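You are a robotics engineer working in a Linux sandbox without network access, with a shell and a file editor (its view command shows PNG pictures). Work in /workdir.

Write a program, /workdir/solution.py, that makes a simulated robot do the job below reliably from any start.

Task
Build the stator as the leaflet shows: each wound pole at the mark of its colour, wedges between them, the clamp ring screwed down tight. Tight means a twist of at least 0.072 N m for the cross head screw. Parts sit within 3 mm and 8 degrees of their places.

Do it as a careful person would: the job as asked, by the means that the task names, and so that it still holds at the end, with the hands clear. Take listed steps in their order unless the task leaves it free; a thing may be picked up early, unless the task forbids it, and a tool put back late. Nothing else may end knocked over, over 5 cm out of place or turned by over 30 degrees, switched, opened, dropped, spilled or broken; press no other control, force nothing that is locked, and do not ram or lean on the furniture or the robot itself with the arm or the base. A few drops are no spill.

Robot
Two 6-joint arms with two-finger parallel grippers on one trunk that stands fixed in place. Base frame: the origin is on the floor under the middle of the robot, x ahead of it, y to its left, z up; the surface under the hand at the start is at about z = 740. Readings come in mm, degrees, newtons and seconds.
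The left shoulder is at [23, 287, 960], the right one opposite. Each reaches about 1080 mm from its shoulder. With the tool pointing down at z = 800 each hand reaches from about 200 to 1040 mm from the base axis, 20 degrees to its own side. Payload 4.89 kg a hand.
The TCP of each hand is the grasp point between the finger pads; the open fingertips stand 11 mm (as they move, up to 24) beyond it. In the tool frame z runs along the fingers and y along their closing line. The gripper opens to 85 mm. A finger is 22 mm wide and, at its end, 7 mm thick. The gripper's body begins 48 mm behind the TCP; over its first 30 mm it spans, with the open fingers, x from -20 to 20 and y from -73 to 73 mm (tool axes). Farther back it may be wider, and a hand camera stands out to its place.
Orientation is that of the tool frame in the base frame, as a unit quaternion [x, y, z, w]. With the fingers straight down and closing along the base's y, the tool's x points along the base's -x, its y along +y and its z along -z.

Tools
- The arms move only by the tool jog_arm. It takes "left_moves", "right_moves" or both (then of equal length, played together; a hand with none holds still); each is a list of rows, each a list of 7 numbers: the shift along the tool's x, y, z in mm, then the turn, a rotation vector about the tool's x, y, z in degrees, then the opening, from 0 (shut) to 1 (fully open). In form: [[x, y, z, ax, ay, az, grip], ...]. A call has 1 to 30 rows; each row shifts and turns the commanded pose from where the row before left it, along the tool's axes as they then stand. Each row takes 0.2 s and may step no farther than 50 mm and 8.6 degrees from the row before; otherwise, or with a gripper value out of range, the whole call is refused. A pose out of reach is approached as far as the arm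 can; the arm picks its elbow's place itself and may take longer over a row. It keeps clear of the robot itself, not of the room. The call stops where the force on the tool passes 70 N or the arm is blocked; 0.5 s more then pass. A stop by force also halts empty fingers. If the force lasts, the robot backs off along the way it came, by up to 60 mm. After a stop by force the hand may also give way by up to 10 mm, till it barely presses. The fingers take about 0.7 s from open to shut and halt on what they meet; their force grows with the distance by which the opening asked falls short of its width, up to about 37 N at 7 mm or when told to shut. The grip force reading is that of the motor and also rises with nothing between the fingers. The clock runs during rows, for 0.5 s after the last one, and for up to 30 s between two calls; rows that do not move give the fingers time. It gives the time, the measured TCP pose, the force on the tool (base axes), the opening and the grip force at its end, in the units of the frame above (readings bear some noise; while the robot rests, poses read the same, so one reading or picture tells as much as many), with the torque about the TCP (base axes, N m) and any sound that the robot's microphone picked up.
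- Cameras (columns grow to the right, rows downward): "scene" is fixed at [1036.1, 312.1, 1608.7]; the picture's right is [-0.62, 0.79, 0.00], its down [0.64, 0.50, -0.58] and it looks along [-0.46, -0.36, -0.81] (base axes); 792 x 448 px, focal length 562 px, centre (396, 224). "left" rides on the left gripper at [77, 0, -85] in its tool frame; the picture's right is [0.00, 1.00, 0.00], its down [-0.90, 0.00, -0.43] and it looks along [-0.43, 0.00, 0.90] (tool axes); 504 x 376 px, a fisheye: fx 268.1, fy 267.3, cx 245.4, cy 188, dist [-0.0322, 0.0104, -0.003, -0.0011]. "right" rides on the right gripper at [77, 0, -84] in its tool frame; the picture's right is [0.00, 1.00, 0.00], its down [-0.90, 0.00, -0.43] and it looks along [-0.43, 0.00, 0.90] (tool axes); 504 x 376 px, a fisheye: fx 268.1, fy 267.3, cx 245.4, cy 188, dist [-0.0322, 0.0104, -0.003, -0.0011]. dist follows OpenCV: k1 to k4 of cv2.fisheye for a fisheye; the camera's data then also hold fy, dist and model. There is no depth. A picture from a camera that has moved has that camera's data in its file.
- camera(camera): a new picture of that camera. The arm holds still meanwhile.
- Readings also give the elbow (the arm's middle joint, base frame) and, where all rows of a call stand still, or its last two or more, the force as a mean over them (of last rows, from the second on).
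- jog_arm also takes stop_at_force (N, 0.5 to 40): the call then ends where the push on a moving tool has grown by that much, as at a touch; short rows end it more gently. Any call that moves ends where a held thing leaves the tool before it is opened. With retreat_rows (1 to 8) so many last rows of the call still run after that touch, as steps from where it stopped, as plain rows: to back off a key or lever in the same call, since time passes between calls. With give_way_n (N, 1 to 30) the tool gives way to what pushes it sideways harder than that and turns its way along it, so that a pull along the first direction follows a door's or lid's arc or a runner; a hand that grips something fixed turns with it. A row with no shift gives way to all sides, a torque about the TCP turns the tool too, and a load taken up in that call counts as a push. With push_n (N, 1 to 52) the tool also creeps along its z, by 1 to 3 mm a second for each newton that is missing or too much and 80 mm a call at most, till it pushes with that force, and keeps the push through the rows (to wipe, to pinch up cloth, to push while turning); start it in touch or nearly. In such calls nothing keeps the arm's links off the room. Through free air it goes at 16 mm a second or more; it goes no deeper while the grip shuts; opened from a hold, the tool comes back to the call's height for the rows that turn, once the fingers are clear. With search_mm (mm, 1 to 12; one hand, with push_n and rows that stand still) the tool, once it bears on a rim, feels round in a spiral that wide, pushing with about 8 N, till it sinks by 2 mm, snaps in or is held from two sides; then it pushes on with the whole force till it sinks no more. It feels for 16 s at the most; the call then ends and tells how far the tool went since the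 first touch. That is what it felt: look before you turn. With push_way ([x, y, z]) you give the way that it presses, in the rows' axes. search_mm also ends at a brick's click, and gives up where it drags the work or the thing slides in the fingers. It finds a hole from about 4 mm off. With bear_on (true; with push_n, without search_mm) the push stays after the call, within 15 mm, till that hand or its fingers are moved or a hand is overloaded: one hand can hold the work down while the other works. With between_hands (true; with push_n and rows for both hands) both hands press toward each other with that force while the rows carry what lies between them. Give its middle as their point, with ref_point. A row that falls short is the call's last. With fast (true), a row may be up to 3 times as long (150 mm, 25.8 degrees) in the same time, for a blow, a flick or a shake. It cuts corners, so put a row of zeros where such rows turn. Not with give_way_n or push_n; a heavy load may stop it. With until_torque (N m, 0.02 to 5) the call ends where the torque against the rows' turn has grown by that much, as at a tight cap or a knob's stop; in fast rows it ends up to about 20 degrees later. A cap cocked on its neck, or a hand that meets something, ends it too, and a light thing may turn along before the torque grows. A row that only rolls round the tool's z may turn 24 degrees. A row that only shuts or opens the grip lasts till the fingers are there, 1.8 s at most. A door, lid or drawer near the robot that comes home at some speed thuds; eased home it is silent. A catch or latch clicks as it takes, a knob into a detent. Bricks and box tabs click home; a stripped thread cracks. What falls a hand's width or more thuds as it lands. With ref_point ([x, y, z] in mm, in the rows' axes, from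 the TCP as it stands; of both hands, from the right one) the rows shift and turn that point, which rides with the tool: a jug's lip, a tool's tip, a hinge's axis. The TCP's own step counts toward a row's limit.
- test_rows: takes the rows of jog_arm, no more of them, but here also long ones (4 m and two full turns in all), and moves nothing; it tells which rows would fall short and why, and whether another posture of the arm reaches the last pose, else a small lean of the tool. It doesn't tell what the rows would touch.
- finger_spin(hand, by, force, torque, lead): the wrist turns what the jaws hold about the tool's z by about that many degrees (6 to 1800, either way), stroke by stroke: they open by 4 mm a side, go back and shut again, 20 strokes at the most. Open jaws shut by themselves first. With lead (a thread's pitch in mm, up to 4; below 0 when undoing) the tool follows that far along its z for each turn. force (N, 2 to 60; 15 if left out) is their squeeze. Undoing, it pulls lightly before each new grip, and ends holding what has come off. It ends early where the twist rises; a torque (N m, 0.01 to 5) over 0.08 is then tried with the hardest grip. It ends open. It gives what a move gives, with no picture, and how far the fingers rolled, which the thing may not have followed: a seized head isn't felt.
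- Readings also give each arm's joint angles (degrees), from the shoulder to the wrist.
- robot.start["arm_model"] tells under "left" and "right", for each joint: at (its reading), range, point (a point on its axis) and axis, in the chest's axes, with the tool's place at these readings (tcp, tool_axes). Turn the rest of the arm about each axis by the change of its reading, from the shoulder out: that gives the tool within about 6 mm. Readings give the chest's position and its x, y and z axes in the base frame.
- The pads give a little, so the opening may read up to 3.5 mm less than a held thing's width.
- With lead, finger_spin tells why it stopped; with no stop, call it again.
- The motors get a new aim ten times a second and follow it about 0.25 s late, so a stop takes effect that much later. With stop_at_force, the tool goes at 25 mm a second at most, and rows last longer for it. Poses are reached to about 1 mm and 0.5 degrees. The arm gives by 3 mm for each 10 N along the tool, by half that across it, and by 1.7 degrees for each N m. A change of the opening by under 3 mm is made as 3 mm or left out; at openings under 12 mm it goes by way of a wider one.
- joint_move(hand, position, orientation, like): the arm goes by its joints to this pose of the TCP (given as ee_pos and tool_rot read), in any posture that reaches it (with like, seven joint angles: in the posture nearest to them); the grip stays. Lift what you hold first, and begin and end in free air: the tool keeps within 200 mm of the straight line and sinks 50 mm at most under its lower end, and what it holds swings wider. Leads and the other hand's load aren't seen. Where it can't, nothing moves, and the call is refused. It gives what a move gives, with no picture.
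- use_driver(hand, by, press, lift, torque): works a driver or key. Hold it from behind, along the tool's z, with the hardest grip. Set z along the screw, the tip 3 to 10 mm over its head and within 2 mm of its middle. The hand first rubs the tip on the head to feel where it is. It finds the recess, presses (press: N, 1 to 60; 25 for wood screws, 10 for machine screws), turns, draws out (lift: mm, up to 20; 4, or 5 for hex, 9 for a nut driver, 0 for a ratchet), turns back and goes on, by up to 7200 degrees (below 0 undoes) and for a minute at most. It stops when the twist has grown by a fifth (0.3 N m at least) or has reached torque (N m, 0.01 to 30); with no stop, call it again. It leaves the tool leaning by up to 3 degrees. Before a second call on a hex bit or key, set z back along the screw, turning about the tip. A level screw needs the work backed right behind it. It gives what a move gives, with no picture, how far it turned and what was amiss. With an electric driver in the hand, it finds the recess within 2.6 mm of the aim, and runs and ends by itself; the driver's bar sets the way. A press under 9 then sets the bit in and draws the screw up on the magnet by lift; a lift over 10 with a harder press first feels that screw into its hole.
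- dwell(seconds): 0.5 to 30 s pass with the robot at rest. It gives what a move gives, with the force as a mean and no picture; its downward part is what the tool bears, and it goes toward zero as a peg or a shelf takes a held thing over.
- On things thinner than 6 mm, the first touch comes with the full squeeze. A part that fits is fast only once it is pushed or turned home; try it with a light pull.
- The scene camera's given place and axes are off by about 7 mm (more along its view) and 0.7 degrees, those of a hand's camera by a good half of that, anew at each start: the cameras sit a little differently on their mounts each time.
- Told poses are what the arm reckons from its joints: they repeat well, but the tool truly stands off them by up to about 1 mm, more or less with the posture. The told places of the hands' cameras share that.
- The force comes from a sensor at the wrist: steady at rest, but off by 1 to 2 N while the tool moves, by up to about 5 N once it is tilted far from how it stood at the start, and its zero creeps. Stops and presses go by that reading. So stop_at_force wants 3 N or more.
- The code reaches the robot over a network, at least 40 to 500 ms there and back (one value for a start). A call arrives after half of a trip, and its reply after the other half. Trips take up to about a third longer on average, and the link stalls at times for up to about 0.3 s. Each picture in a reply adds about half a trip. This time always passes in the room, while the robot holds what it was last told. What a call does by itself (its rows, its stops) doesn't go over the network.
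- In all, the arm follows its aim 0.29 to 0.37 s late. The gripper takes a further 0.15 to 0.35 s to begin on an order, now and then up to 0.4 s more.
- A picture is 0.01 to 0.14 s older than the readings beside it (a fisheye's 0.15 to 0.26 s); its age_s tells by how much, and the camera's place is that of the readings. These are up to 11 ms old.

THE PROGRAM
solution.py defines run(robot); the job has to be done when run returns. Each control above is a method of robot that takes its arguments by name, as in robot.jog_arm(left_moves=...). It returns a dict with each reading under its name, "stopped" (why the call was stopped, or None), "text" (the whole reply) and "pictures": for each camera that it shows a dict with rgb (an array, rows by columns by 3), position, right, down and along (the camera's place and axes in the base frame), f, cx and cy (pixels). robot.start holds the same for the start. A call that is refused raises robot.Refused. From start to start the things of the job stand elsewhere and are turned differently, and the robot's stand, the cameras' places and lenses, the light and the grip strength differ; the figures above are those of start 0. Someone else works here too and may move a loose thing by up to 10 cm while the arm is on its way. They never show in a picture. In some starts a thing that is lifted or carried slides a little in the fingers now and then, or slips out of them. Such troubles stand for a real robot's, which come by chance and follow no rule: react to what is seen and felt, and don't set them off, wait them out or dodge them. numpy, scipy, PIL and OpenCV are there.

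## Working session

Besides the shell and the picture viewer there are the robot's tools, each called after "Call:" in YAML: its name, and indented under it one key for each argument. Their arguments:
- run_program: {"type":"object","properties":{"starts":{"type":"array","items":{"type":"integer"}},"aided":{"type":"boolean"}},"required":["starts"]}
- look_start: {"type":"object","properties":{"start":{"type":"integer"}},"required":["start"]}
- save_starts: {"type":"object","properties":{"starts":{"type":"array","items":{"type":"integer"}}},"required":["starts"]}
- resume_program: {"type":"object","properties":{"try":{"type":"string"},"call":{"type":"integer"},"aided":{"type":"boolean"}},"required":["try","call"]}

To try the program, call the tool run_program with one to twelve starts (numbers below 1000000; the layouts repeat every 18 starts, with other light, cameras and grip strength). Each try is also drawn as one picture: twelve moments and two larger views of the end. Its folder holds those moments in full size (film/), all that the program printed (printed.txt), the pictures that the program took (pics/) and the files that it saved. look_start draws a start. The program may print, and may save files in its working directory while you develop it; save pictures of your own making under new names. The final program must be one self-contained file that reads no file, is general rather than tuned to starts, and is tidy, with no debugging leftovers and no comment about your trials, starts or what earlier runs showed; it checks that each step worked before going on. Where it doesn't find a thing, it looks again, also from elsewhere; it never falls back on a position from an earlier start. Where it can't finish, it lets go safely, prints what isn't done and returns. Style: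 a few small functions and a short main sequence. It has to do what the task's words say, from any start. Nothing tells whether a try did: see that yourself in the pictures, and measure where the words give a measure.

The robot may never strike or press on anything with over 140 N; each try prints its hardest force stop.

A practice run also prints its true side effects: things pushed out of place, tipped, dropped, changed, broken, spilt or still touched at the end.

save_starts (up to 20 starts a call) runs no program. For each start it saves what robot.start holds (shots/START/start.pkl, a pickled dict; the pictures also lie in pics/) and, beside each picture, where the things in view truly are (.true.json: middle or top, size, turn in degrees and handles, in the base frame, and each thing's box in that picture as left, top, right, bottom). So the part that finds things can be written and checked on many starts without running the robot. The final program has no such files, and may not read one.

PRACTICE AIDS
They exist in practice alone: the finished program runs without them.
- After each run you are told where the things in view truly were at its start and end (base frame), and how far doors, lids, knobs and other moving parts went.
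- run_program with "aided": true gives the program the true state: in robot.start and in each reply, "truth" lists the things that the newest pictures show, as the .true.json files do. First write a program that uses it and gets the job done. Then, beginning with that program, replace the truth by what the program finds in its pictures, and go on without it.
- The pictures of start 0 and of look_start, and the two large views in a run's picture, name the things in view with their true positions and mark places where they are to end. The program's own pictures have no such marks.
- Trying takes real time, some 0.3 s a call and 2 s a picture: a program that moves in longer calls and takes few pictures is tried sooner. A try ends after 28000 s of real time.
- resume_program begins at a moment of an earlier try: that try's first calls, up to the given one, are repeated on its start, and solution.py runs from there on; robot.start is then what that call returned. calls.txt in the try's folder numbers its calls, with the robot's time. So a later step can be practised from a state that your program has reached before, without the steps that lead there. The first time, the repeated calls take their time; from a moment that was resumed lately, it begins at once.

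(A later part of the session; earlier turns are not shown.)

```bash
cd /workdir; cat dev/src/10* dev/src/20* dev/src/30*
```

```text
"""Builds the six pole stator in its jig: disc, poles, wedges, clamp ring and screws.

Things are found by fitting models of their edges and colours to the hand cameras'
pictures. Lengths are in mm and angles in degrees; a pose is a 4 x 4 matrix.
"""
from collections import namedtuple
from dataclasses import dataclass
from functools import cached_property, lru_cache
from itertools import islice, product

import cv2
import numpy as np
from numpy.linalg import inv, norm
from scipy.optimize import least_squares
from scipy.spatial import KDTree
from scipy.spatial.transform import Rotation

TABLE = 740.0
WORK = 445.0  # how far from the jig the things of this job lie
UP = np.array([0.0, 0.0, 1.0])


class Failure(Exception):
    """A step did not work."""


# ------------------------------------------------------------------ poses

def pose(place=(0, 0, 0), yaw=0.0, pitch=0.0, roll=0.0):
    T = np.eye(4)
    T[:3, :3] = Rotation.from_euler("ZYX", [yaw, pitch, roll], degrees=True).as_matrix()
    T[:3, 3] = place
    return T


def nudges(steps):
    """Poses from rows of a shift and a rotation vector."""
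    steps = np.asarray(steps, float)
    T = np.zeros(steps.shape[:-1] + (4, 4)) + np.eye(4)
    T[..., :3, :3] = Rotation.from_rotvec(steps[..., 3:], degrees=True).as_matrix()
    T[..., :3, 3] = steps[..., :3]
    return T


def step_between(A, B):
    """The shift and rotation vector that lead from A to B, in A's axes."""
    D = inv(A) @ B
    return np.r_[D[:3, 3], Rotation.from_matrix(D[:3, :3]).as_rotvec(degrees=True)]


def moved(T, shift):
    return pose(shift) @ T


def place(T):
    return T[:3, 3]


def apply(T, points):
    return np.asarray(points, float) @ np.swapaxes(T[..., :3, :3], -1, -2) + (
        T[..., None, :3, 3] if T.ndim > 2 else T[:3, 3])


def polar(radius, angle, z=0.0):
    return np.array([radius * np.cos(np.radians(angle)), radius * np.sin(np.radians(angle)), z])


def heading(v):
    return np.degrees(np.arctan2(v[1], v[0]))


def unit(v):
    return v / (norm(v, axis=-1, keepdims=True) + 1e-9)


def gap(a, b):
    """The distance between two points as seen from above."""
    return norm(np.asarray(a)[..., :2] - np.asarray(b)[..., :2], axis=-1)


# ------------------------------------------------------------------ shapes

WALNUT = np.array([100, 79, 63])  # the table's colour

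# Each colour's bounds. Brightness and chroma count against the table's; richness is the chroma against that around.
LIT = (0.18, 99)
COLOURS = {"red": dict(hue=(-10, 14), saturation=(0.48, 9), brightness=LIT),
           "yellow": dict(hue=(39, 65), saturation=(0.45, 9), brightness=LIT),
           "blue": dict(hue=(204, 248), saturation=(0.33, 9), brightness=LIT),
           "green": dict(hue=(105, 165), saturation=(0.3, 9), brightness=LIT),
           "wood": dict(hue=(13, 39), saturation=(0.23, 0.72), brightness=LIT),
           "pine": dict(hue=(20, 58), saturation=(0.25, 0.8), brightness=(1.25, 99), chroma=(1.35, 99)),
           "grey": dict(saturation=(-9, 0.23), brightness=LIT),
           "steel": dict(richness=(-9, 0.62)),
           "dark": dict(saturation=(-9, 0.42), brightness=(-9, 0.75))}
BLUR = dict(hue=6, saturation=0.1, brightness=0.35, chroma=0.6, richness=0.3)  # of those bounds


def circle(radius, centre=(0, 0), sides=24):
    return np.array([polar(radius, a)[:2] + centre[:2] for a in np.arange(sides) * 360 / sides])


def rectangle(x0, x1, half):
    return np.array([(x0, -half), (x1, -half), (x1, half), (x0, half)], float)


def turned(outline, angle):
    return np.asarray(outline, float) @ pose(yaw=angle)[:2, :2].T


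def along(a, b, spacing):
    n = max(1, round(norm(b - a) / spacing))
    return a + np.outer((np.arange(n) + 0.5) / n, b - a)


class Shape:
    """How a thing looks: points on its edges, coloured spots, and boxes that hide them."""

    def __init__(self, spacing):
        self.spacing = spacing
        self.edges = np.zeros((0, 13))  # point, direction, the two faces' normals, smooth
        self.spots = np.zeros((0, 7))  # point, normal, colour
        self.boxes = np.zeros((0, 2, 3))

    def edge(self, a, b, face, other, smooth=False):
        rows = [np.r_[p, unit(b - a), face, other, smooth] for p in along(a, b, self.spacing)]
        self.edges = np.vstack([self.edges, *rows])

    def spot(self, points, normal, colour):
        if colour:
            rows = [np.r_[p, normal, list(COLOURS).index(colour)] for p in points]
            self.spots = np.vstack([self.spots, *rows])
        return self

    def paint(self, outline, z, colour=None):
        """A flat outline that runs anticlockwise round its colour."""
        corners = np.c_[outline, np.full(len(outline), z)]
        for a, b in zip(corners, np.roll(corners, -1, 0)):
            self.edge(a, b, UP, UP)
            self.spot(along(a, b, 2 * self.spacing) + 2 * np.cross(UP, unit(b - a)), UP, colour)
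        return self

    def prism(self, outline, low, high, colour=None, hides=False, taper=1.0, ends=(True, True)):
        """An upright prism whose top is the outline times taper; a clockwise outline makes a hole."""
        feet = np.c_[outline, np.full(len(outline), low)]
        heads = np.c_[np.multiply(outline, taper), np.full(len(outline), high)]
        sides = unit(np.cross(np.roll(feet, -1, 0) - feet, heads - feet))
        for k, side in enumerate(sides):
            after = (k + 1) % len(sides)
            self.edge(feet[k], heads[k], side, sides[k - 1], side @ sides[k - 1] > 0.85)
            for corners, way, sharp in zip((feet, heads), (-UP, UP), ends):
                if sharp is not None:
                    self.edge(corners[k], corners[after], side, way if sharp else side)
                if sharp:
                    self.spot(along(corners[k], corners[after], 2 * self.spacing) - 2 * side, way, colour)
            if high - low > 10:
                for foot, head in zip(*(along(c[k], c[after], 2 * self.spacing) for c in (feet, heads))):
                    self.spot(along(foot, head, 2 * self.spacing), side, colour)
        if hides:
            self.boxes = np.vstack([self.boxes, [[feet.min(0) + 0.3, heads.max(0) - 0.3]]])
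        return self

    @property
    def points(self):
        return np.vstack([self.edges[:, :3], self.spots[:, :3]])

    def middle(self, T):
        """The middle of the shape's axis when its pose is T."""
        return apply(T, (0, 0, (self.edges[:, 2].min() + self.edges[:, 2].max()) / 2))

    def lying(self, roll, pitch=90):
        """Its pose when it lies along the x axis, rolled about its own."""
        T = pose(pitch=pitch) @ pose(yaw=roll)
        return moved(T, (-self.middle(T)[0], 0, -apply(T, self.points)[:, 2].min()))


POLE_ANGLES = {"red": (0, 180), "yellow": (60, 240), "blue": (120, 300)}
LUG_ANGLES, LUG_RADIUS, BORE, RIM = (30, 150, 270), 76.0, 67.1, 48.0


def jig_shape():
    shape = Shape(5).paint(circle(BORE, sides=72), RIM).paint(rectangle(-92, 92, 92), 8)
    slot = [(51, -14.5), (51, -4.5), (58.6, -7.1), (58.6, 7.1), (51, 4.5), (51, 14.5)]
    shape.paint(np.vstack([turned(slot, a) for a in range(0, 360, 60)]), RIM)
    for colour, angles in POLE_ANGLES.items():
        for a in angles:
            shape.paint(circle(3.8, polar(62.7, a), 10), RIM, colour)
            shape.paint(turned(rectangle(74, 89, 9.2), a), 8, colour)
    for a in LUG_ANGLES:
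        shape.paint(circle(8.4, polar(LUG_RADIUS, a), 12), RIM)
        shape.paint(circle(2.3, polar(LUG_RADIUS, a), 8), RIM)
    shape.boxes = np.array([[(-x, -y, 9), (x, y, RIM - 1)] for x, y in ((62, 25), (47, 47), (25, 62))])
    return shape


def disc_shape():
    shape = Shape(6).prism(circle(48.5, sides=48), 0, 2, "grey").prism(circle(20.3), 2, 18, "grey")
    return shape.paint(circle(17), 18)


def pole_shape(colour):
    shape = Shape(3.5).prism(rectangle(-5.6, 5.6, 7.2), 44.5, 57, colour, True)
    shape.prism(rectangle(-9.4, -7.5, 15.6), 2, 43.2, colour).prism(rectangle(7.8, 9.5, 15.6), 2, 43.2, colour)
    for y in (-15.5, 15.5):
        shape.edge(np.array([-7.5, y, 4.2]), np.array([7.8, y, 4.2]), unit(np.array([0, y, 0])), -UP)
    shape.boxes = np.vstack([shape.boxes, [[(-9.1, -15, 5), (9.2, 15, 42.2)]]])
    shape.prism(rectangle(-14.5, -9.4, 11.7), 8, 38, "grey", True)
    return shape.prism([(9.5, -4.4), (17.2, -6.6), (17.2, 6.6), (9.5, 4.4)], 8, 38, "grey", True)


def wedge_shape():
    outline = np.array([(-6.8, 2.2), (-6.8, -2.2), (7, -10.1), (7, 10.1)])
    shape = Shape(2.5).prism(outline, 4, 55, "green", ends=(None, True))
    return shape.prism(0.8 * outline, 0, 4, taper=1.25, ends=(True, None))


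def ring_shape():
    shape = Shape(6).prism(circle(67.3, sides=60), 0, 10, "grey").prism(circle(54, sides=48)[::-1], 0, 10, "grey")
    for a in LUG_ANGLES:
        shape.paint(circle(8.5, polar(LUG_RADIUS, a), 16), 5.5, "grey")
        shape.paint(circle(3.2, polar(LUG_RADIUS, a), 10), 5.5)
    return shape


def screw_shape(bare=False):
    """A screw; only on the bare table does the colour of its sides set it off."""
    shape = Shape(1.5).prism(circle(4.25, sides=16), 13, 17.7, hides=not bare)
    shape.prism(circle(2.4, sides=16), 0.2, 13, ends=(True, None))
    if not bare:
        return shape.spot([(0, 0, 18)], UP, "steel")
    for a in range(0, 360, 30):
        sides = [polar(radius, a, z) for radius, z in ((2, 3), (2, 9), (3.9, 13.6), (3.9, 15.3), (3.9, 17))]
        shape.spot(sides, polar(1, a), "grey").spot([polar(2, a, 17.7)], UP, "grey")
    return shape


def driver_shape():
    shape = Shape(4).prism(circle(2.75, sides=16), 3, 98, ends=(False, None))
    shape.prism(circle(12.2), 103, 125.7, "red", ends=(False, False))
    shape.prism(circle(12), 125.7, 150, taper=1.3, ends=(None, None))
    shape.prism(circle(15.6), 150, 187.7, taper=1.04, ends=(None, False))
    return shape.prism(circle(16.2), 187.7, 202, "red", taper=0.9, ends=(None, True))


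def driver_marks():
    """The driver's shaft and the borders of its colours, which look alike from all sides of its oval handle."""
    shape = Shape(4).prism(circle(2.75, sides=16), 4, 95, ends=(None, None))
    for radius, z, sides, below, above in ((2.75, 3.3, 48, None, "dark"), (2.75, 15.5, 16, "dark", None), (11.7, 103.2, 24, None, "red"),
                                           (11.9, 125.7, 36, "red", "dark"), (16, 187.7, 72, "dark", "red")):
        corners = np.c_[circle(radius, sides=sides), np.full(sides, z)]
        for a, b in zip(corners, np.roll(corners, -1, 0)):
            side = unit((a + b) * (1, 1, 0))
            shape.edge(a, b, side, side)
            shape.spot([a - side - 2 * UP], side, below).spot([a - side + 3 * UP], side, above)
    return shape


def stand_shape():
    shape = Shape(4).prism(circle(17.2), 5.5, 61.3, ends=(None, True)).paint(circle(9.2, sides=16), 61.3)
    shape.boxes = np.array([[(-14, -14, 6.5), (14, 14, 60)]])
    return shape.paint(circle(26.2, sides=32), 5.5)


def leaflet_shape():
    """The leaflet's face, which leans back from its foot on the x axis."""
    shape, rise, normal = Shape(15), np.array([0, -134.0, 265]), unit(np.array([0, 265.0, 134]))
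    left, right = np.array([-210.0, 0, 0]), np.array([210.0, 0, 0])
    for a, b in ((left, right), (left, left + rise), (right, right + rise), (left + rise, right + rise)):
        shape.edge(a, b, normal, normal)
    for foot in along(left, right, 20):
        shape.spot(along(foot, foot + rise, 20), normal, "grey")
        shape.spot([foot + (0, y, 0) for y in (6, 14, 22)], UP, "wood")
    return shape


# ------------------------------------------------------------------ seeing

FULL = 255  # stands for 1 in the maps made from a picture


def finger_length(width):
    """How far the fingertips stand beyond the TCP at this opening."""
    return np.sqrt(57.5 ** 2 - (37 - (85.4 - width) / 2) ** 2) - 33


def hand_boxes(width):
    """The fingers and the gripper's body as boxes in the tool frame."""
    end, half = finger_length(width), width / 2
    finger = [[(-11, half, end - 37), (11, half + 8, end)], [(-11, half, end - 37), (11, half + 13, end - 20)],
              [(-14, half, -36), (14, half + 22, -14)], [(-18, half, -50), (18, half + 38, -26)]]
    mirrored = [[(a[0], -b[1], a[2]), (b[0], -a[1], b[2])] for a, b in finger]
    return np.array(finger + mirrored + [[(-20, -73, -100), (20, 73, -44)]])


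def hidden(points, eye, boxes):
    """Whether a box lies between each point and the eye."""
    ends = (boxes[:, :, None] - points) / (eye - points + 1e-9)
    enter, leave = ends.min(1).max(-1), ends.max(1).min(-1)
    return ((enter < leave) & (leave > 0) & (enter < 1)).any(0)


def edge_field(rgb):
    """Edge directions as doubled angles, their strength scaled by the contrast around."""
    image = cv2.resize(rgb, None, fx=2, fy=2, interpolation=cv2.INTER_CUBIC).astype(np.float32)
    image = cv2.GaussianBlur(image * (100 / np.median(image[:400])), (0, 0), 1.0)
    gx, gy = cv2.Sobel(image, -1, 1, 0), cv2.Sobel(image, -1, 0, 1)
    xx, xy, yy = (gx * gx).sum(2), (gx * gy).sum(2), (gy * gy).sum(2)
    strength = np.sqrt(xx + yy) + 1e-3
    scale = strength * (1.5 * cv2.GaussianBlur(strength, (0, 0), 3) + 30)
    return np.round(np.dstack([(yy - xx) / scale, -2 * xy / scale]) * FULL).astype(np.int16)


def colour_maps(rgb):
    """How well each pixel suits each of the colours."""
    image = cv2.GaussianBlur(rgb.astype(np.float32), (0, 0), 0.6)
    hue, saturation, value = cv2.split(cv2.cvtColor(image + 1, cv2.COLOR_RGB2HSV))
    chroma, brown = saturation * value, (abs(hue - 25) < 12) & (saturation > 0.25) & (value > 20)
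    table = (np.median(value[brown]), np.median(chroma[brown])) if brown.sum() > 500 else (80, 30)
    around = cv2.morphologyEx(chroma, cv2.MORPH_CLOSE, np.ones((21, 21)))
    traits = dict(hue=(hue + 60) % 360 - 60, saturation=saturation, brightness=value / table[0],
                  chroma=chroma / table[1], richness=chroma / (around + 1))
    margins = (np.min([np.minimum(traits[trait] - low, high - traits[trait]) / BLUR[trait]
                       for trait, (low, high) in bounds.items()], 0) for bounds in COLOURS.values())
    return [(np.clip(0.5 + margin, 0, 1) * FULL).astype(np.uint8) for margin in margins]


def sample(image, pixels):
    return cv2.remap(image, pixels.astype(np.float32), None, cv2.INTER_LINEAR) / np.float32(FULL)


class View:
    """A picture from a hand's camera."""

    def __init__(self, picture, arm):
        self.arm, self.tool, self.boxes = arm, arm.pose, hand_boxes(arm.width)
        self.told = pose(picture["position"])
        axes = np.array([picture["right"], picture["down"], picture["along"]]).T
        self.told[:3, :3] = Rotation.from_matrix(axes).as_matrix()
        self.focal = np.array([picture["f"], picture["fy"]], np.float32)
        self.centre = np.array([picture["cx"], picture["cy"]], np.float32)
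        self.bend = np.array([*picture["dist"][::-1], 1], np.float32)
        self.size = np.array(picture["rgb"].shape[1::-1])
        self.rgb, self.field = picture["rgb"], edge_field(picture["rgb"])

    @cached_property
    def colours(self):
        return colour_maps(self.rgb * self.arm.gains)

    @property
    def camera(self):
        return self.told @ self.arm.mount

    def pixels(self, points, T=np.eye(4)):
        q = apply(inv(self.camera) @ T, points).astype(np.float32 if T.ndim > 2 else float)
        off = np.hypot(q[..., 0], q[..., 1]) + 1e-6
        angle = np.arctan2(off, q[..., 2])
        return q[..., :2] * (angle * np.polyval(self.bend, angle ** 2) / off)[..., None] * self.focal + self.centre

    def shows(self, points):
        """Whether the points lie in the picture and clear of the fingers."""
        pixels, to_tool = self.pixels(points), inv(self.tool)
        inside = ((pixels > 3) & (pixels < self.size - 4)).all(-1) & (norm(pixels - self.centre, axis=-1) < 255)
        return inside & ~hidden(apply(to_tool, points), apply(to_tool, place(self.camera)), self.boxes)

    def scorer(self, shape, T):
        """A function that rates poses near T by the edges and the colours that show here."""
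        eye, edges, spots = apply(inv(T), place(self.camera)), shape.edges, shape.spots
        front = [((eye - edges[:, :3]) * edges[:, k:k + 3]).sum(1) > 0 for k in (6, 9)]
        edges = edges[np.where(edges[:, 12], front[0] ^ front[1], front[0] | front[1])]
        spots = spots[(unit(eye - spots[:, :3]) * spots[:, 3:6]).sum(1) > 0.2]
        edges, spots = (rows[~hidden(rows[:, :3], eye, shape.boxes) & self.shows(apply(T, rows[:, :3]))]
                        for rows in (edges, spots))
        run = (self.pixels(edges[:, :3] + edges[:, 3:6], T) - self.pixels(edges[:, :3], T)) @ [1, 1j]
        weight = run ** 2 / (abs(run) + 1e-6)

        def rate(poses):
            sums = np.zeros((len(poses), 4)) + [0, abs(run).sum(), 0, len(spots)]
            if len(edges):
                field = sample(self.field, 2 * self.pixels(edges[:, :3], poses) + 0.5)
                sums[:, 0] = field[..., 0] @ weight.real + field[..., 1] @ weight.imag
            for colour in set(spots[:, 6]):
                pixels = self.pixels(spots[spots[:, 6] == colour, :3], poses)
                sums[:, 2] += sample(self.colours[int(colour)], pixels).sum(1)
            return sums
        return rate


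def white_balance(views):
    """Gains that give the table's top, which fills most of the ground before the robot, its own colour."""
    points = np.array(list(product(range(650, 950, 10), range(-250, 250, 10), [TABLE])))
    colours = np.vstack([view.rgb[tuple(view.pixels(points[view.shows(points)]).astype(int).T[::-1])] for view in views])
    gains = WALNUT / np.median(colours, 0)
    return gains / gains.mean()


def rating(scorers, poses):
    edge, length, colour, count = sum(rate(poses) for rate in scorers).T
    return 0.7 * edge / (length + 20) + 0.3 * colour / (count + 1)


def best_of(results):
    """Of pairs of something and its rating, the best."""
    return max(results, key=lambda result: result[1], default=(None, 0))


def nudged(T, steps, pivot=None):
    """T shifted along and turned about a pivot's axes; by default the base's axes at T's place."""
    pivot = pose(place(T)) if pivot is None else pivot
    return pivot @ nudges(steps) @ inv(pivot) @ T


def fit(shape, T, views, spans, pivot=None, grain=1.0):
    """The pose within spans (shifts and turns) of T that suits the views best, and its rating.

    What shows is judged anew only in a search of wide turns, so that no pose gains by leaving the picture.
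    """
    def scorers_at(step):
        return narrow or [view.scorer(shape, nudged(T, step, pivot)) for view in views]

    narrow = [view.scorer(shape, T) for view in views if max(spans[3:]) <= 10]
    pivot = pose(shape.middle(T)) if pivot is None else pivot
    points = apply(inv(pivot) @ T, shape.edges[:, :3])
    pixel = grain * min(norm(place(view.camera) - apply(pivot, points.mean(0))) / view.focal[0] for view in views)
    levers = np.radians([np.percentile(norm(np.delete(points, k, 1), axis=1), 80) for k in range(3)])
    step = np.r_[[2 * pixel] * 3, np.minimum(3 * pixel / levers, 15)] * (np.array(spans) > 0)
    grids = [np.arange(-(span // size), span // size + 1) * size if span else [0] for span, size in zip(spans, step)]
    shifts = np.array(list(product(*grids[:3], [0], [0], [0])))
    starts = []
    for turn in product([0], [0], [0], *grids[3:]):
        scores = rating(scorers_at(turn), nudged(T, shifts + turn, pivot))
        starts.append((scores.max(), shifts[scores.argmax()] + turn))
    around = np.array(list(product(*[(0, -size, size) if size else [0] for size in step])))
    results = []
    for _, best in sorted(starts, key=lambda start: -start[0])[:4]:
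        scorers = scorers_at(best)
        for scale in (0.5, 0.5, 0.25, 0.25, 0.12, 0.12, 0.06):
            scores = rating(scorers, nudged(T, best + around * scale, pivot))
            best = best + around[scores.argmax()] * scale
        results.append((nudged(T, best, pivot), scores.max()))
    return best_of(results)


class Chart:
    """The colours that views show over the table, layer by layer, as seen from above."""
    CELL = 4.0

    def __init__(self, views):
        self.views, self.layers = views, {}
        self.grid = np.dstack(np.meshgrid(np.arange(250, 1150, self.CELL), np.arange(-600, 600, self.CELL)))

    def layer(self, height):
        if height not in self.layers:
            points = np.dstack([self.grid, np.full(self.grid.shape[:2], TABLE + height)])
            total, weights = 0, 1e-3
            for view in self.views:
                weight = view.shows(points.reshape(-1, 3)).reshape(points.shape[:2])
                weight = weight * (400 / norm(points - place(view.camera), axis=-1)) ** 2
                pixels = view.pixels(points)
                total += np.array([sample(colour, pixels) for colour in view.colours]) * weight
                weights += weight
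            self.layers[height] = dict(zip(COLOURS, np.float32(total / weights)))
        return self.layers[height]

    def share(self, colour, height, inner, outer):
        """The share of a colour in a ring round each cell; after "no" or "all", how well that word holds."""
        span = np.arange(-(outer // self.CELL), outer // self.CELL + 1) * self.CELL
        radius = np.hypot(*np.meshgrid(span, span))
        ring = ((radius >= inner) & (radius <= outer)).astype(float)
        share = cv2.filter2D(self.layer(height)[colour.split()[-1]], -1, ring / ring.sum())
        return np.clip({"no": 1 - 3 * share, "all": 3 * share - 1.35}.get(colour.split()[0], share), 0, 1)

    def bareness(self, room):
        """A function that tells the least share of bare table within some room round any of its points."""
        share = self.share("wood", 0, 0, room) * FULL
        return lambda points: sample(share, (np.atleast_2d(points)[None, :, :2] - self.grid[0, 0]) / self.CELL).min()

    def peaks(self, signs, count, apart, within=True):
        """The places where all the signs of a thing come together best, and how well."""
        votes, found = np.prod([self.share(*sign) for sign in signs], 0) * within, []
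        votes /= votes.max() + 1e-9
        while len(found) < count and votes.max() > 0.08:
            point = np.r_[self.grid.reshape(-1, 2)[votes.argmax()], TABLE]
            found.append((point, votes.max()))
            votes[gap(self.grid, point) < apart] = 0
        return found
```

```bash
cd /workdir; cat dev/src/40* dev/src/50*
```

```text
# ------------------------------------------------------------------ arms

def pointing(yaw, tilt=0.0):
    """The tool at the origin, pointing down but for a tilt about its closing line."""
    return pose(yaw=yaw, pitch=180 - tilt)


def backed(T, distance):
    return T @ pose((0, 0, -distance))


def box_points(boxes, spacing):
    grids = [[np.linspace(a, b, int(np.ceil((b - a) / spacing)) + 1) for a, b in zip(*box)] for box in boxes]
    return np.array([point for grid in grids for point in product(*grid)])


BODY = box_points([[(-20, -73, -100), (20, 73, -48)], [(68, -14, -112), (96, 14, -84)],
                   [(-57, -20, -120), (-28, 20, -82)], [(-38, -38, -190), (38, 38, -98)]], 20)
BALL = np.array([polar(np.cos(dip), a, -np.sin(dip)) for dip in (0, 0.5, 1.0, 1.5) for a in range(0, 360, 30)])


@lru_cache(None)
def hand_points(width):
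    return np.vstack([box_points(hand_boxes(width)[:-1], 9), BODY])


class Relief:
    """How high things stand over the table, each grown by its margin."""
    CELL = 2.0

    def __init__(self, things):
        self.heights = np.full((700, 800), TABLE, np.float32)
        for margin in {thing.kind.margin for thing in things}:
            points = np.vstack([thing.points for thing in things if thing.kind.margin == margin])
            layer, size = np.zeros_like(self.heights), int(2 * margin / self.CELL) + 1
            np.maximum.at(layer, self.cells(points), points[:, 2])
            layer = cv2.dilate(layer, cv2.getStructuringElement(cv2.MORPH_ELLIPSE, (size, size)))
            self.heights = np.maximum(self.heights, layer + max(0, margin - 4))

    def cells(self, points):
        cells = np.round((points[:, :2] + (0, 800)) / self.CELL).astype(int)
        return tuple(np.clip(cells, 0, np.subtract(self.heights.shape, 1)).T)

    def clearance(self, points):
        return (points[:, 2] - self.heights[self.cells(points)]).min()


class Arm:
    """One arm. Its posture is: swing, radius, TCP height, and the wrist's pitch, side tilt and roll."""

    def __init__(self, robot, name):
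        self.robot, self.name, self.reading = robot, name, robot.start
        self.side = 1 if name == "right" else -1
        self.base = np.array([60, -420.0 * self.side, 960])
        self.mount = np.eye(4)  # where the camera truly sits, from where it is told to
        self.gains = np.ones(3)  # that undo the camera's colour cast
        self.opening = 85.0
        self.thing, self.held = None, None  # what it holds, and that thing's pose in the tool frame

    def read(self, name):
        return np.array(self.reading[f"{self.name}_{name}"], float)

    @property
    def pose(self):
        T = pose(self.read("ee_pos"))
        T[:3, :3] = Rotation.from_quat(self.read("tool_rot")).as_matrix()
        return T

    @property
    def width(self):
        return float(self.read("gripper_width"))

    def posture(self, T):
        """The postures for tool poses, and how far each stretches the arm."""
        wrist = T[..., :3, 3] - 242 * T[..., :3, 2] - self.base
        out = np.maximum(norm(wrist[..., :2], axis=-1), 134)
        swing = np.arctan2(wrist[..., 1], wrist[..., 0]) - np.arcsin(self.side * 133.5 / out)
        ahead, left = ((np.cos(a)[..., None] * T[..., 0, :3] + np.sin(a)[..., None] * T[..., 1, :3])
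                       for a in (swing, swing + np.pi / 2))
        pitch = np.arctan2(-ahead[..., 2], -T[..., 2, 2])
        radius = np.sqrt(out ** 2 - 133.5 ** 2) - 100 * np.cos(pitch)
        angles = np.degrees([swing, pitch, np.arcsin(left[..., 2]), np.arctan2(-left[..., 0], left[..., 1])])
        posture = np.stack([angles[0], radius, T[..., 2, 3], *angles[1:]], -1)
        return posture, np.hypot(radius, wrist[..., 2] + 100 * np.sin(pitch))

    def tool_at(self, posture):
        swing, radius, height, pitch, tilt, roll = posture
        T = pose(yaw=swing) @ pose((radius + 100 * np.cos(np.radians(pitch)), self.side * 133.5, 0), 0, pitch, tilt)
        T = moved(T @ pose(yaw=roll) @ pointing(0) @ pose((0, 0, 242)), self.base)
        T[2, 3] = height
        return T

    def reaches(self, T, spare=0):
        posture, stretch = self.posture(T)
        return (stretch < 808 - spare) & (posture[..., 1] > 130) & (abs(posture[..., 5]) < 171 - spare) & (
            T[..., 2, 2] < -0.55)

    def points(self, T, width):
        """Points on the hand, the wrist and the forearm."""
        (swing, radius, _, pitch, _, _), stretch = self.posture(T)
        wrist = place(backed(T, 242))
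        knuckle = wrist - 100 * pose(yaw=swing, pitch=pitch)[:3, 0]
        forearm = self.base + polar(radius, swing, knuckle[2] - self.base[2])
        rise = np.arccos(min(1, (stretch ** 2 - 26800) / (784 * stretch))) - np.arctan2(knuckle[2] - self.base[2], radius)
        to_elbow = polar(-np.cos(rise), swing, np.sin(rise))
        balls = [wrist, knuckle, (knuckle + forearm) / 2, forearm, forearm + 70 * to_elbow, forearm + 140 * to_elbow]
        return np.vstack([apply(T, hand_points(round(width)))] + [centre + 48 * BALL for centre in balls])

    def clearance(self, T, relief, width):
        return relief.clearance(self.points(T, width))

    def sweep(self, a, b):
        """Tool poses from posture a to posture b, each within a row's step of the one before."""
        count = 1
        while norm(b - a) > 0.01:
            poses = [self.tool_at(a + (b - a) * k / count) for k in range(count + 1)]
            steps = np.array([step_between(A, B) for A, B in zip(poses, poses[1:])])
            excess = max(norm(steps[:, :3], axis=1).max() / 42, norm(steps[:, 3:], axis=1).max() / 8)
            if excess <= 1:
                return poses[1:]
            count = int(count * excess) + 1
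        return []

    def route(self, goal, relief):
        """Legs that lead up, over and down to the goal, clear of all things."""
        def clearance(T):
            return relief.clearance(np.vstack([self.points(T, self.width), apply(T, load)]))

        load = apply(self.held, self.thing.kind.shape.points) if self.thing else np.zeros((0, 3))
        start, end = (self.posture(T)[0] for T in (self.pose, goal))
        needs = [min(clearance(self.pose), 8) - 1, 8, min(clearance(goal), 8) - 1]
        low, high = sorted((start[2], end[2]))
        for rise, pull in sorted(product((0, 25, 60, 110, 170, 230, 290), (0, 40, 100, 180, 260)), key=sum):
            height, radius = max(low + rise, min(high, 930)), max(start[1], end[1]) - pull
            stops = [start, *(np.r_[p[0], min(p[1], radius), max(p[2], height), p[3:]] for p in (start, end)), end]
            legs = [self.sweep(a, b) for a, b in zip(stops, stops[1:])]
            if all(self.reaches(T, -4) and clearance(T) >= need for leg, need in zip(legs, needs) for T in leg):
                return legs
        raise Failure(f"the {self.name} arm has no clear way")

    def jog(self, rows, **options):
        try:
            self.reading = self.robot.jog_arm(**{f"{self.name}_moves": rows}, **options)
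        except self.robot.Refused as refusal:
            raise Failure(f"a move was refused: {refusal}") from refusal
        if self.thing and (self.width < 3 or "left the tool" in (self.reading["stopped"] or "")):
            thing, self.thing = self.thing, None
            raise Failure(f"the {thing.kind.name} slipped out of the fingers")
        return bool(self.reading["stopped"])

    def play(self, poses, step=45.0, **options):
        """Takes the tool straight from pose to pose; tells whether something stopped it."""
        rows = []
        for A, B in zip([self.pose, *poses], poses):
            way = step_between(A, B)
            count = int(max(norm(way[:3]) / step, norm(way[3:]) / 8.4)) + 1
            stops = nudges(np.outer(np.linspace(0, 1, count + 1), way))
            rows += [[*step_between(a, b).tolist(), self.opening / 85] for a, b in zip(stops, stops[1:])]
        for first in range(0, len(rows), 30):
            if self.jog(rows[first:first + 30], **options):
                return True
        return False

    def line(self, goal, step=25.0, **options):
        return self.play([goal], step, **options)

    def settle(self, goal):
        """Goes straight to a near pose, and again while the reading is off."""
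        for _ in range(3):
            miss = step_between(self.pose, goal)
            if gap(place(self.pose), place(goal)) > 0.6 or norm(miss[:3]) > 1.2 or norm(miss[3:]) > 0.6:
                self.line(goal)

    def travel(self, goal, relief):
        for leg in self.route(goal, relief):
            if self.play(leg):
                raise Failure(f"the {self.name} arm was stopped on its way")

    def lower(self, depth, step=2.0, force=4):
        """Goes down by depth at most; tells whether it touched something."""
        return self.line(moved(self.pose, -depth * UP), step, stop_at_force=force)

    def feel_down(self):
        """Feels round for the opening that the held thing has missed, and pushes it down that."""
        self.jog([[0.0] * 7] * 3, push_n=10, search_mm=3, push_way=(-self.pose[2, :3]).tolist())

    def fingers(self, opening):
        if opening:
            self.thing = None
        if opening != self.opening:
            self.opening = float(opening)
            self.play([self.pose])

    def look(self):
        return View(self.robot.camera(camera=self.name)["pictures"][self.name], self)


# ------------------------------------------------------------------ the parts

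# the tool's pose on a part before the fingers shut and after, when they have turned it square
Grasp = namedtuple("Grasp", "before after width cost")


def pinches(spots, lowest, width, half_length, cost=0.0, tilts=(0, 15, 30, 45)):
    """Grasps at (point, yaw) spots, with the pads' lowest corner at a height in the part's frame.

    A tilt that puts the camera over a narrow part hides its sides, and so costs more.
    """
    grasps = []
    for (point, yaw), tilt, sign in product(spots, tilts, (1, -1)):
        if tilt or sign > 0:
            lead = sign * min(11, half_length + 1) * (1 - tilt / 60) if tilt else 11
            T = moved(pointing(yaw, sign * tilt), np.r_[point[:2], lowest] - polar(lead, yaw))
            T = T @ pose((-11 * sign, 0, -finger_length(width)))
            grasps.append(Grasp(T, T, width, cost + tilt + (40 if sign < 0 and half_length < 10 else 0)))
    return grasps


def pinches_lying(shape, rest, heights, lowest, end_lifts=(0,)):
    """Grasps from above on a part that lies: across it at heights on its axis, and end to end."""
    points = apply(rest, shape.points)
    middle, (length, width, _) = (points.min(0) + points.max(0)) / 2, np.ptp(points, axis=0)
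    spots = [((apply(rest, height * UP)[0], middle[1]), yaw) for height in heights for yaw in (0, 180)]
    grasps = pinches(spots, lowest, width, length / 3, 60)
    for lift, aside in product(end_lifts, (0, 7, -7)):
        spots = [(middle + (0, aside, 0), yaw) for yaw in (90, 270)]
        grasps += pinches(spots, lowest + lift, length, width / 3, 75 + 5 * (lift + abs(aside)))
    return [grasp._replace(before=inv(rest) @ grasp.before, after=inv(rest) @ grasp.after) for grasp in grasps]


def round_about(step, radius=0.0, first=0):
    return [(polar(radius, a), a + quarter) for a in range(first, first + 360, step) for quarter in (90, 270)[:1 + (radius > 0)]]


@dataclass(frozen=True)
class Descent:
    """Heights over a thing's place as it is put there."""
    entry: float  # where the hand stops to look
    bite: float  # where the thing may first meet something
    caught: float  # below which it is guided, and falls home if let go
    drop: float = 0.0  # where it is let go
    feels: int = 0  # at how many ledges the arm may feel round for the way in


@dataclass(eq=False)
class Kind:
    """A kind of thing: how it is found, held and put in."""
    name: str
    shape: Shape
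    signs: list = ()  # colour, height, inner and outer radius of what marks it from above
    strays: list = ()  # and once it has fallen, where those would fail
    count: int = 1
    faint: float = 0.0  # the least rating of a sighting from afar
    sure: float = 0.0  # the least rating of a sighting from close by
    turn: float = 0.0  # how far its yaw must be searched
    stands: float = 0.0  # its height over the table where it waits
    margin: float = 4.0  # how wide a berth the hand gives it
    grasps: list = ()
    play: float = 16.0  # how much wider than it the fingers open to take it
    slack: float = 8.0  # and to let it go
    descent: Descent = None  # into its seat
    tops: list = ()  # points on its top, to press it home by
    rests: list = ()  # how it may lie once it has fallen over
    slides: tuple = ((0, 0, 7, 0, 5, 0), (4, 0, 7, 0, 5, 0))  # how it may slide and turn between the pads


def pole_kind(colour):
    shape, tilts = pole_shape(colour), (0, 15, 30, 45, 55)
    square = pinches(round_about(180), 46, 12, 8, 0, tilts) + pinches(round_about(180, first=90), 46, 15, 6, 12, tilts)
    askew = [grasp._replace(before=pose(yaw=angle) @ grasp.after, cost=grasp.cost + 40 + abs(angle))
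             for grasp in square if grasp.cost >= 30 for angle in (10, -10, 20, -20, 30, -30)]
    rests = [shape.lying(roll) for roll in (0, 40, -40, 90, -90, 127, -127, 180)]
    grasps = square + askew + [grasp for rest in rests for grasp in pinches_lying(shape, rest, [23.5], 4)]
    signs = [(colour, 50, 0, 10), (colour, 25, 0, 16), ("no " + colour, 40, 34, 44), ("wood", 10, 34, 44)]
    strays = [(colour, 20, 0, 14), ("no " + colour, 20, 34, 44)]
    return Kind(colour + " pole", shape, signs, strays, count=2, faint=0.15, sure=0.36, turn=180, grasps=grasps,
                descent=Descent(70, 40, 18, feels=2), tops=[(0, 0, 57)], rests=rests)


def wedge_kind():
    """On its broad face a wedge gives no hold across; it is then taken by its ends and rolled over."""
    shape, signs = wedge_shape(), [("green", 55, 0, 6), ("green", 35, 0, 6)]
    rests, grasps = [shape.lying(roll) for roll in (0, 90, -90, 120, -120)], pinches(round_about(180), 43, 14, 8)
    for rest in rests:
        grasps += pinches_lying(shape, rest, [] if rest is rests[0] else [35], 2, (0, 7))
    return Kind("wedge", shape, signs, [("green", 8, 0, 14)], count=6, faint=0.27, sure=0.42, turn=180, stands=4,
                grasps=grasps, play=12, slack=5, descent=Descent(70, 52, 26, 17), tops=[(2, 0, 55)], rests=rests)


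def screw_kind():
    shape, signs = screw_shape(), [("steel", 15, 0, 4), ("pine", 9, 8, 14), ("no steel", 9, 9, 15), ("no green", 20, 0, 20)]
    rest, strays = shape.lying(0, 80), [("grey", 6, 0, 5), ("all wood", 2, 12, 20), ("all wood", 2, 20, 28), ("no grey", 2, 14, 24)]
    grasps = pinches(round_about(30), 13.7, 8.5, 4, tilts=(0, 15, 23, 30)) + pinches_lying(shape, rest, [15.3], 2)
    return Kind("screw", shape, signs, strays, count=3, faint=0.13, sure=0.25, stands=4, grasps=grasps, play=12, slack=6,
                descent=Descent(34, 14, 4), tops=[(0, 0, 18)], rests=[rest], slides=())


def driver_kind():
    """The driver is held aslant from behind to work with it; the other holds move it where it lies."""
    shape = driver_shape()
    holds = [moved(pointing(yaw, 43), 170 * UP) for yaw in range(0, 360, 10)]
    holds += [moved(pointing(yaw, tilt), 150 * UP) @ pose(yaw=half_turn)
              for tilt, yaw, half_turn in product((90, 70, 110, 130), (0, 20, -20), (0, 180))]
    signs = [("red", 200, 0, 12), ("pine", 55, 8, 16), ("red", 105, 0, 8)]
    strays = [("red", 14, 0, 8), ("no red", 14, 24, 32), ("dark", 14, 16, 44)]
    return Kind("driver", shape, signs, strays, faint=0.25, sure=0.3, stands=6, margin=14, play=28, slack=28,
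                grasps=[Grasp(backed(T, 12), backed(T, 12), 32, 0) for T in holds], descent=Descent(85, 55, 12),
                rests=[shape.lying(0)], slides=[(6, 0, 12, 1, 10, 0)])


JIG = Kind("jig", jig_shape(), [("grey", RIM, 52, 66)] + [(colour, 8, 72, 92) for colour in POLE_ANGLES], sure=0.4)
LEAFLET = Kind("leaflet", leaflet_shape(), margin=16)
POLES = {colour: pole_kind(colour) for colour in POLE_ANGLES}
DISC = Kind("disc", disc_shape(), [("grey", 2, 24, 44), ("grey", 2, 44, 48), ("wood", 2, 54, 64)], faint=0.52, sure=0.5,
            grasps=pinches(round_about(30), 5, 40.6, 10, tilts=(0, 10, 20, 30)), slack=9, descent=Descent(58, 46, 10, 5),
            tops=[polar(18.6, a, 18) for a in range(0, 360, 30)])
RING = Kind("clamp ring", ring_shape(), [("grey", 10, 55, 65), ("wood", 5, 0, 44), ("wood", 5, 72, 82)], faint=0.5, sure=0.5,
            turn=60, grasps=pinches(round_about(120, 59.5, 90), 3, 13.5, 10, tilts=(0, 10, 20)),
            descent=Descent(40, 24, 17.5, 15), tops=[polar(65, a, 10) for a in (90, 210, 330)])
WEDGE, SCREW, DRIVER = wedge_kind(), screw_kind(), driver_kind()
DRIVER_MARKS, FALLEN_SCREW = driver_marks(), screw_shape(bare=True)
FENCE = Kind("edge of the work", Shape(6).prism(circle(WORK, sides=36), 44, 45), margin=8)  # other things lie beyond
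STAND = Kind("driver's stand", stand_shape(), sure=0.28)
HOLDERS = {kind: Kind("holder", Shape(4).prism(rectangle(-half, half, half), 0, height, "pine"))
           for kind, half, height in ((WEDGE, 25, 15), (SCREW, 18, 8))}  # as much of one as goes with each part
PARTS = (DISC, *POLES.values(), WEDGE, RING, SCREW)
SET_DOWN, PUT_BACK = Descent(30, 16, 20), Descent(30, 16, 4)  # onto the table, and into a holder


@dataclass(eq=False)
class Thing:
    kind: Kind
    pose: np.ndarray

    @property
    def lies(self):
        return self.pose[2, 2] < 0.9

    @property
    def fell(self):
        """Whether it lies, or stands on the table rather than in its holder."""
        return self.lies or self.pose[2, 3] < TABLE + self.kind.stands - 2

    @property
    def middle(self):
        return self.kind.shape.middle(self.pose)

    @property
    def points(self):
        return apply(self.pose, self.kind.shape.points)

    @property
    def looks(self):
        return FALLEN_SCREW if self.kind is SCREW and self.fell else self.kind.shape


def steps():
    """The leaflet's steps: each a kind of part and its seats in the jig, with a seat's like poses."""
    def seat(radius, angle, height, turn=360):
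        return [pose(polar(radius, angle, height), angle + yaw) for yaw in range(0, 360, turn)]

    yield DISC, [seat(0, 0, 8, 30)]
    for colour, angles in POLE_ANGLES.items():
        yield POLES[colour], [seat(41.1, a, 10) for a in angles]
    yield WEDGE, [seat(44, a, 10) for a in range(30, 360, 60)]
    yield RING, [seat(0, 0, RIM, 120)]
    yield SCREW, [seat(LUG_RADIUS, a, 45, 30) for a in LUG_ANGLES]
```

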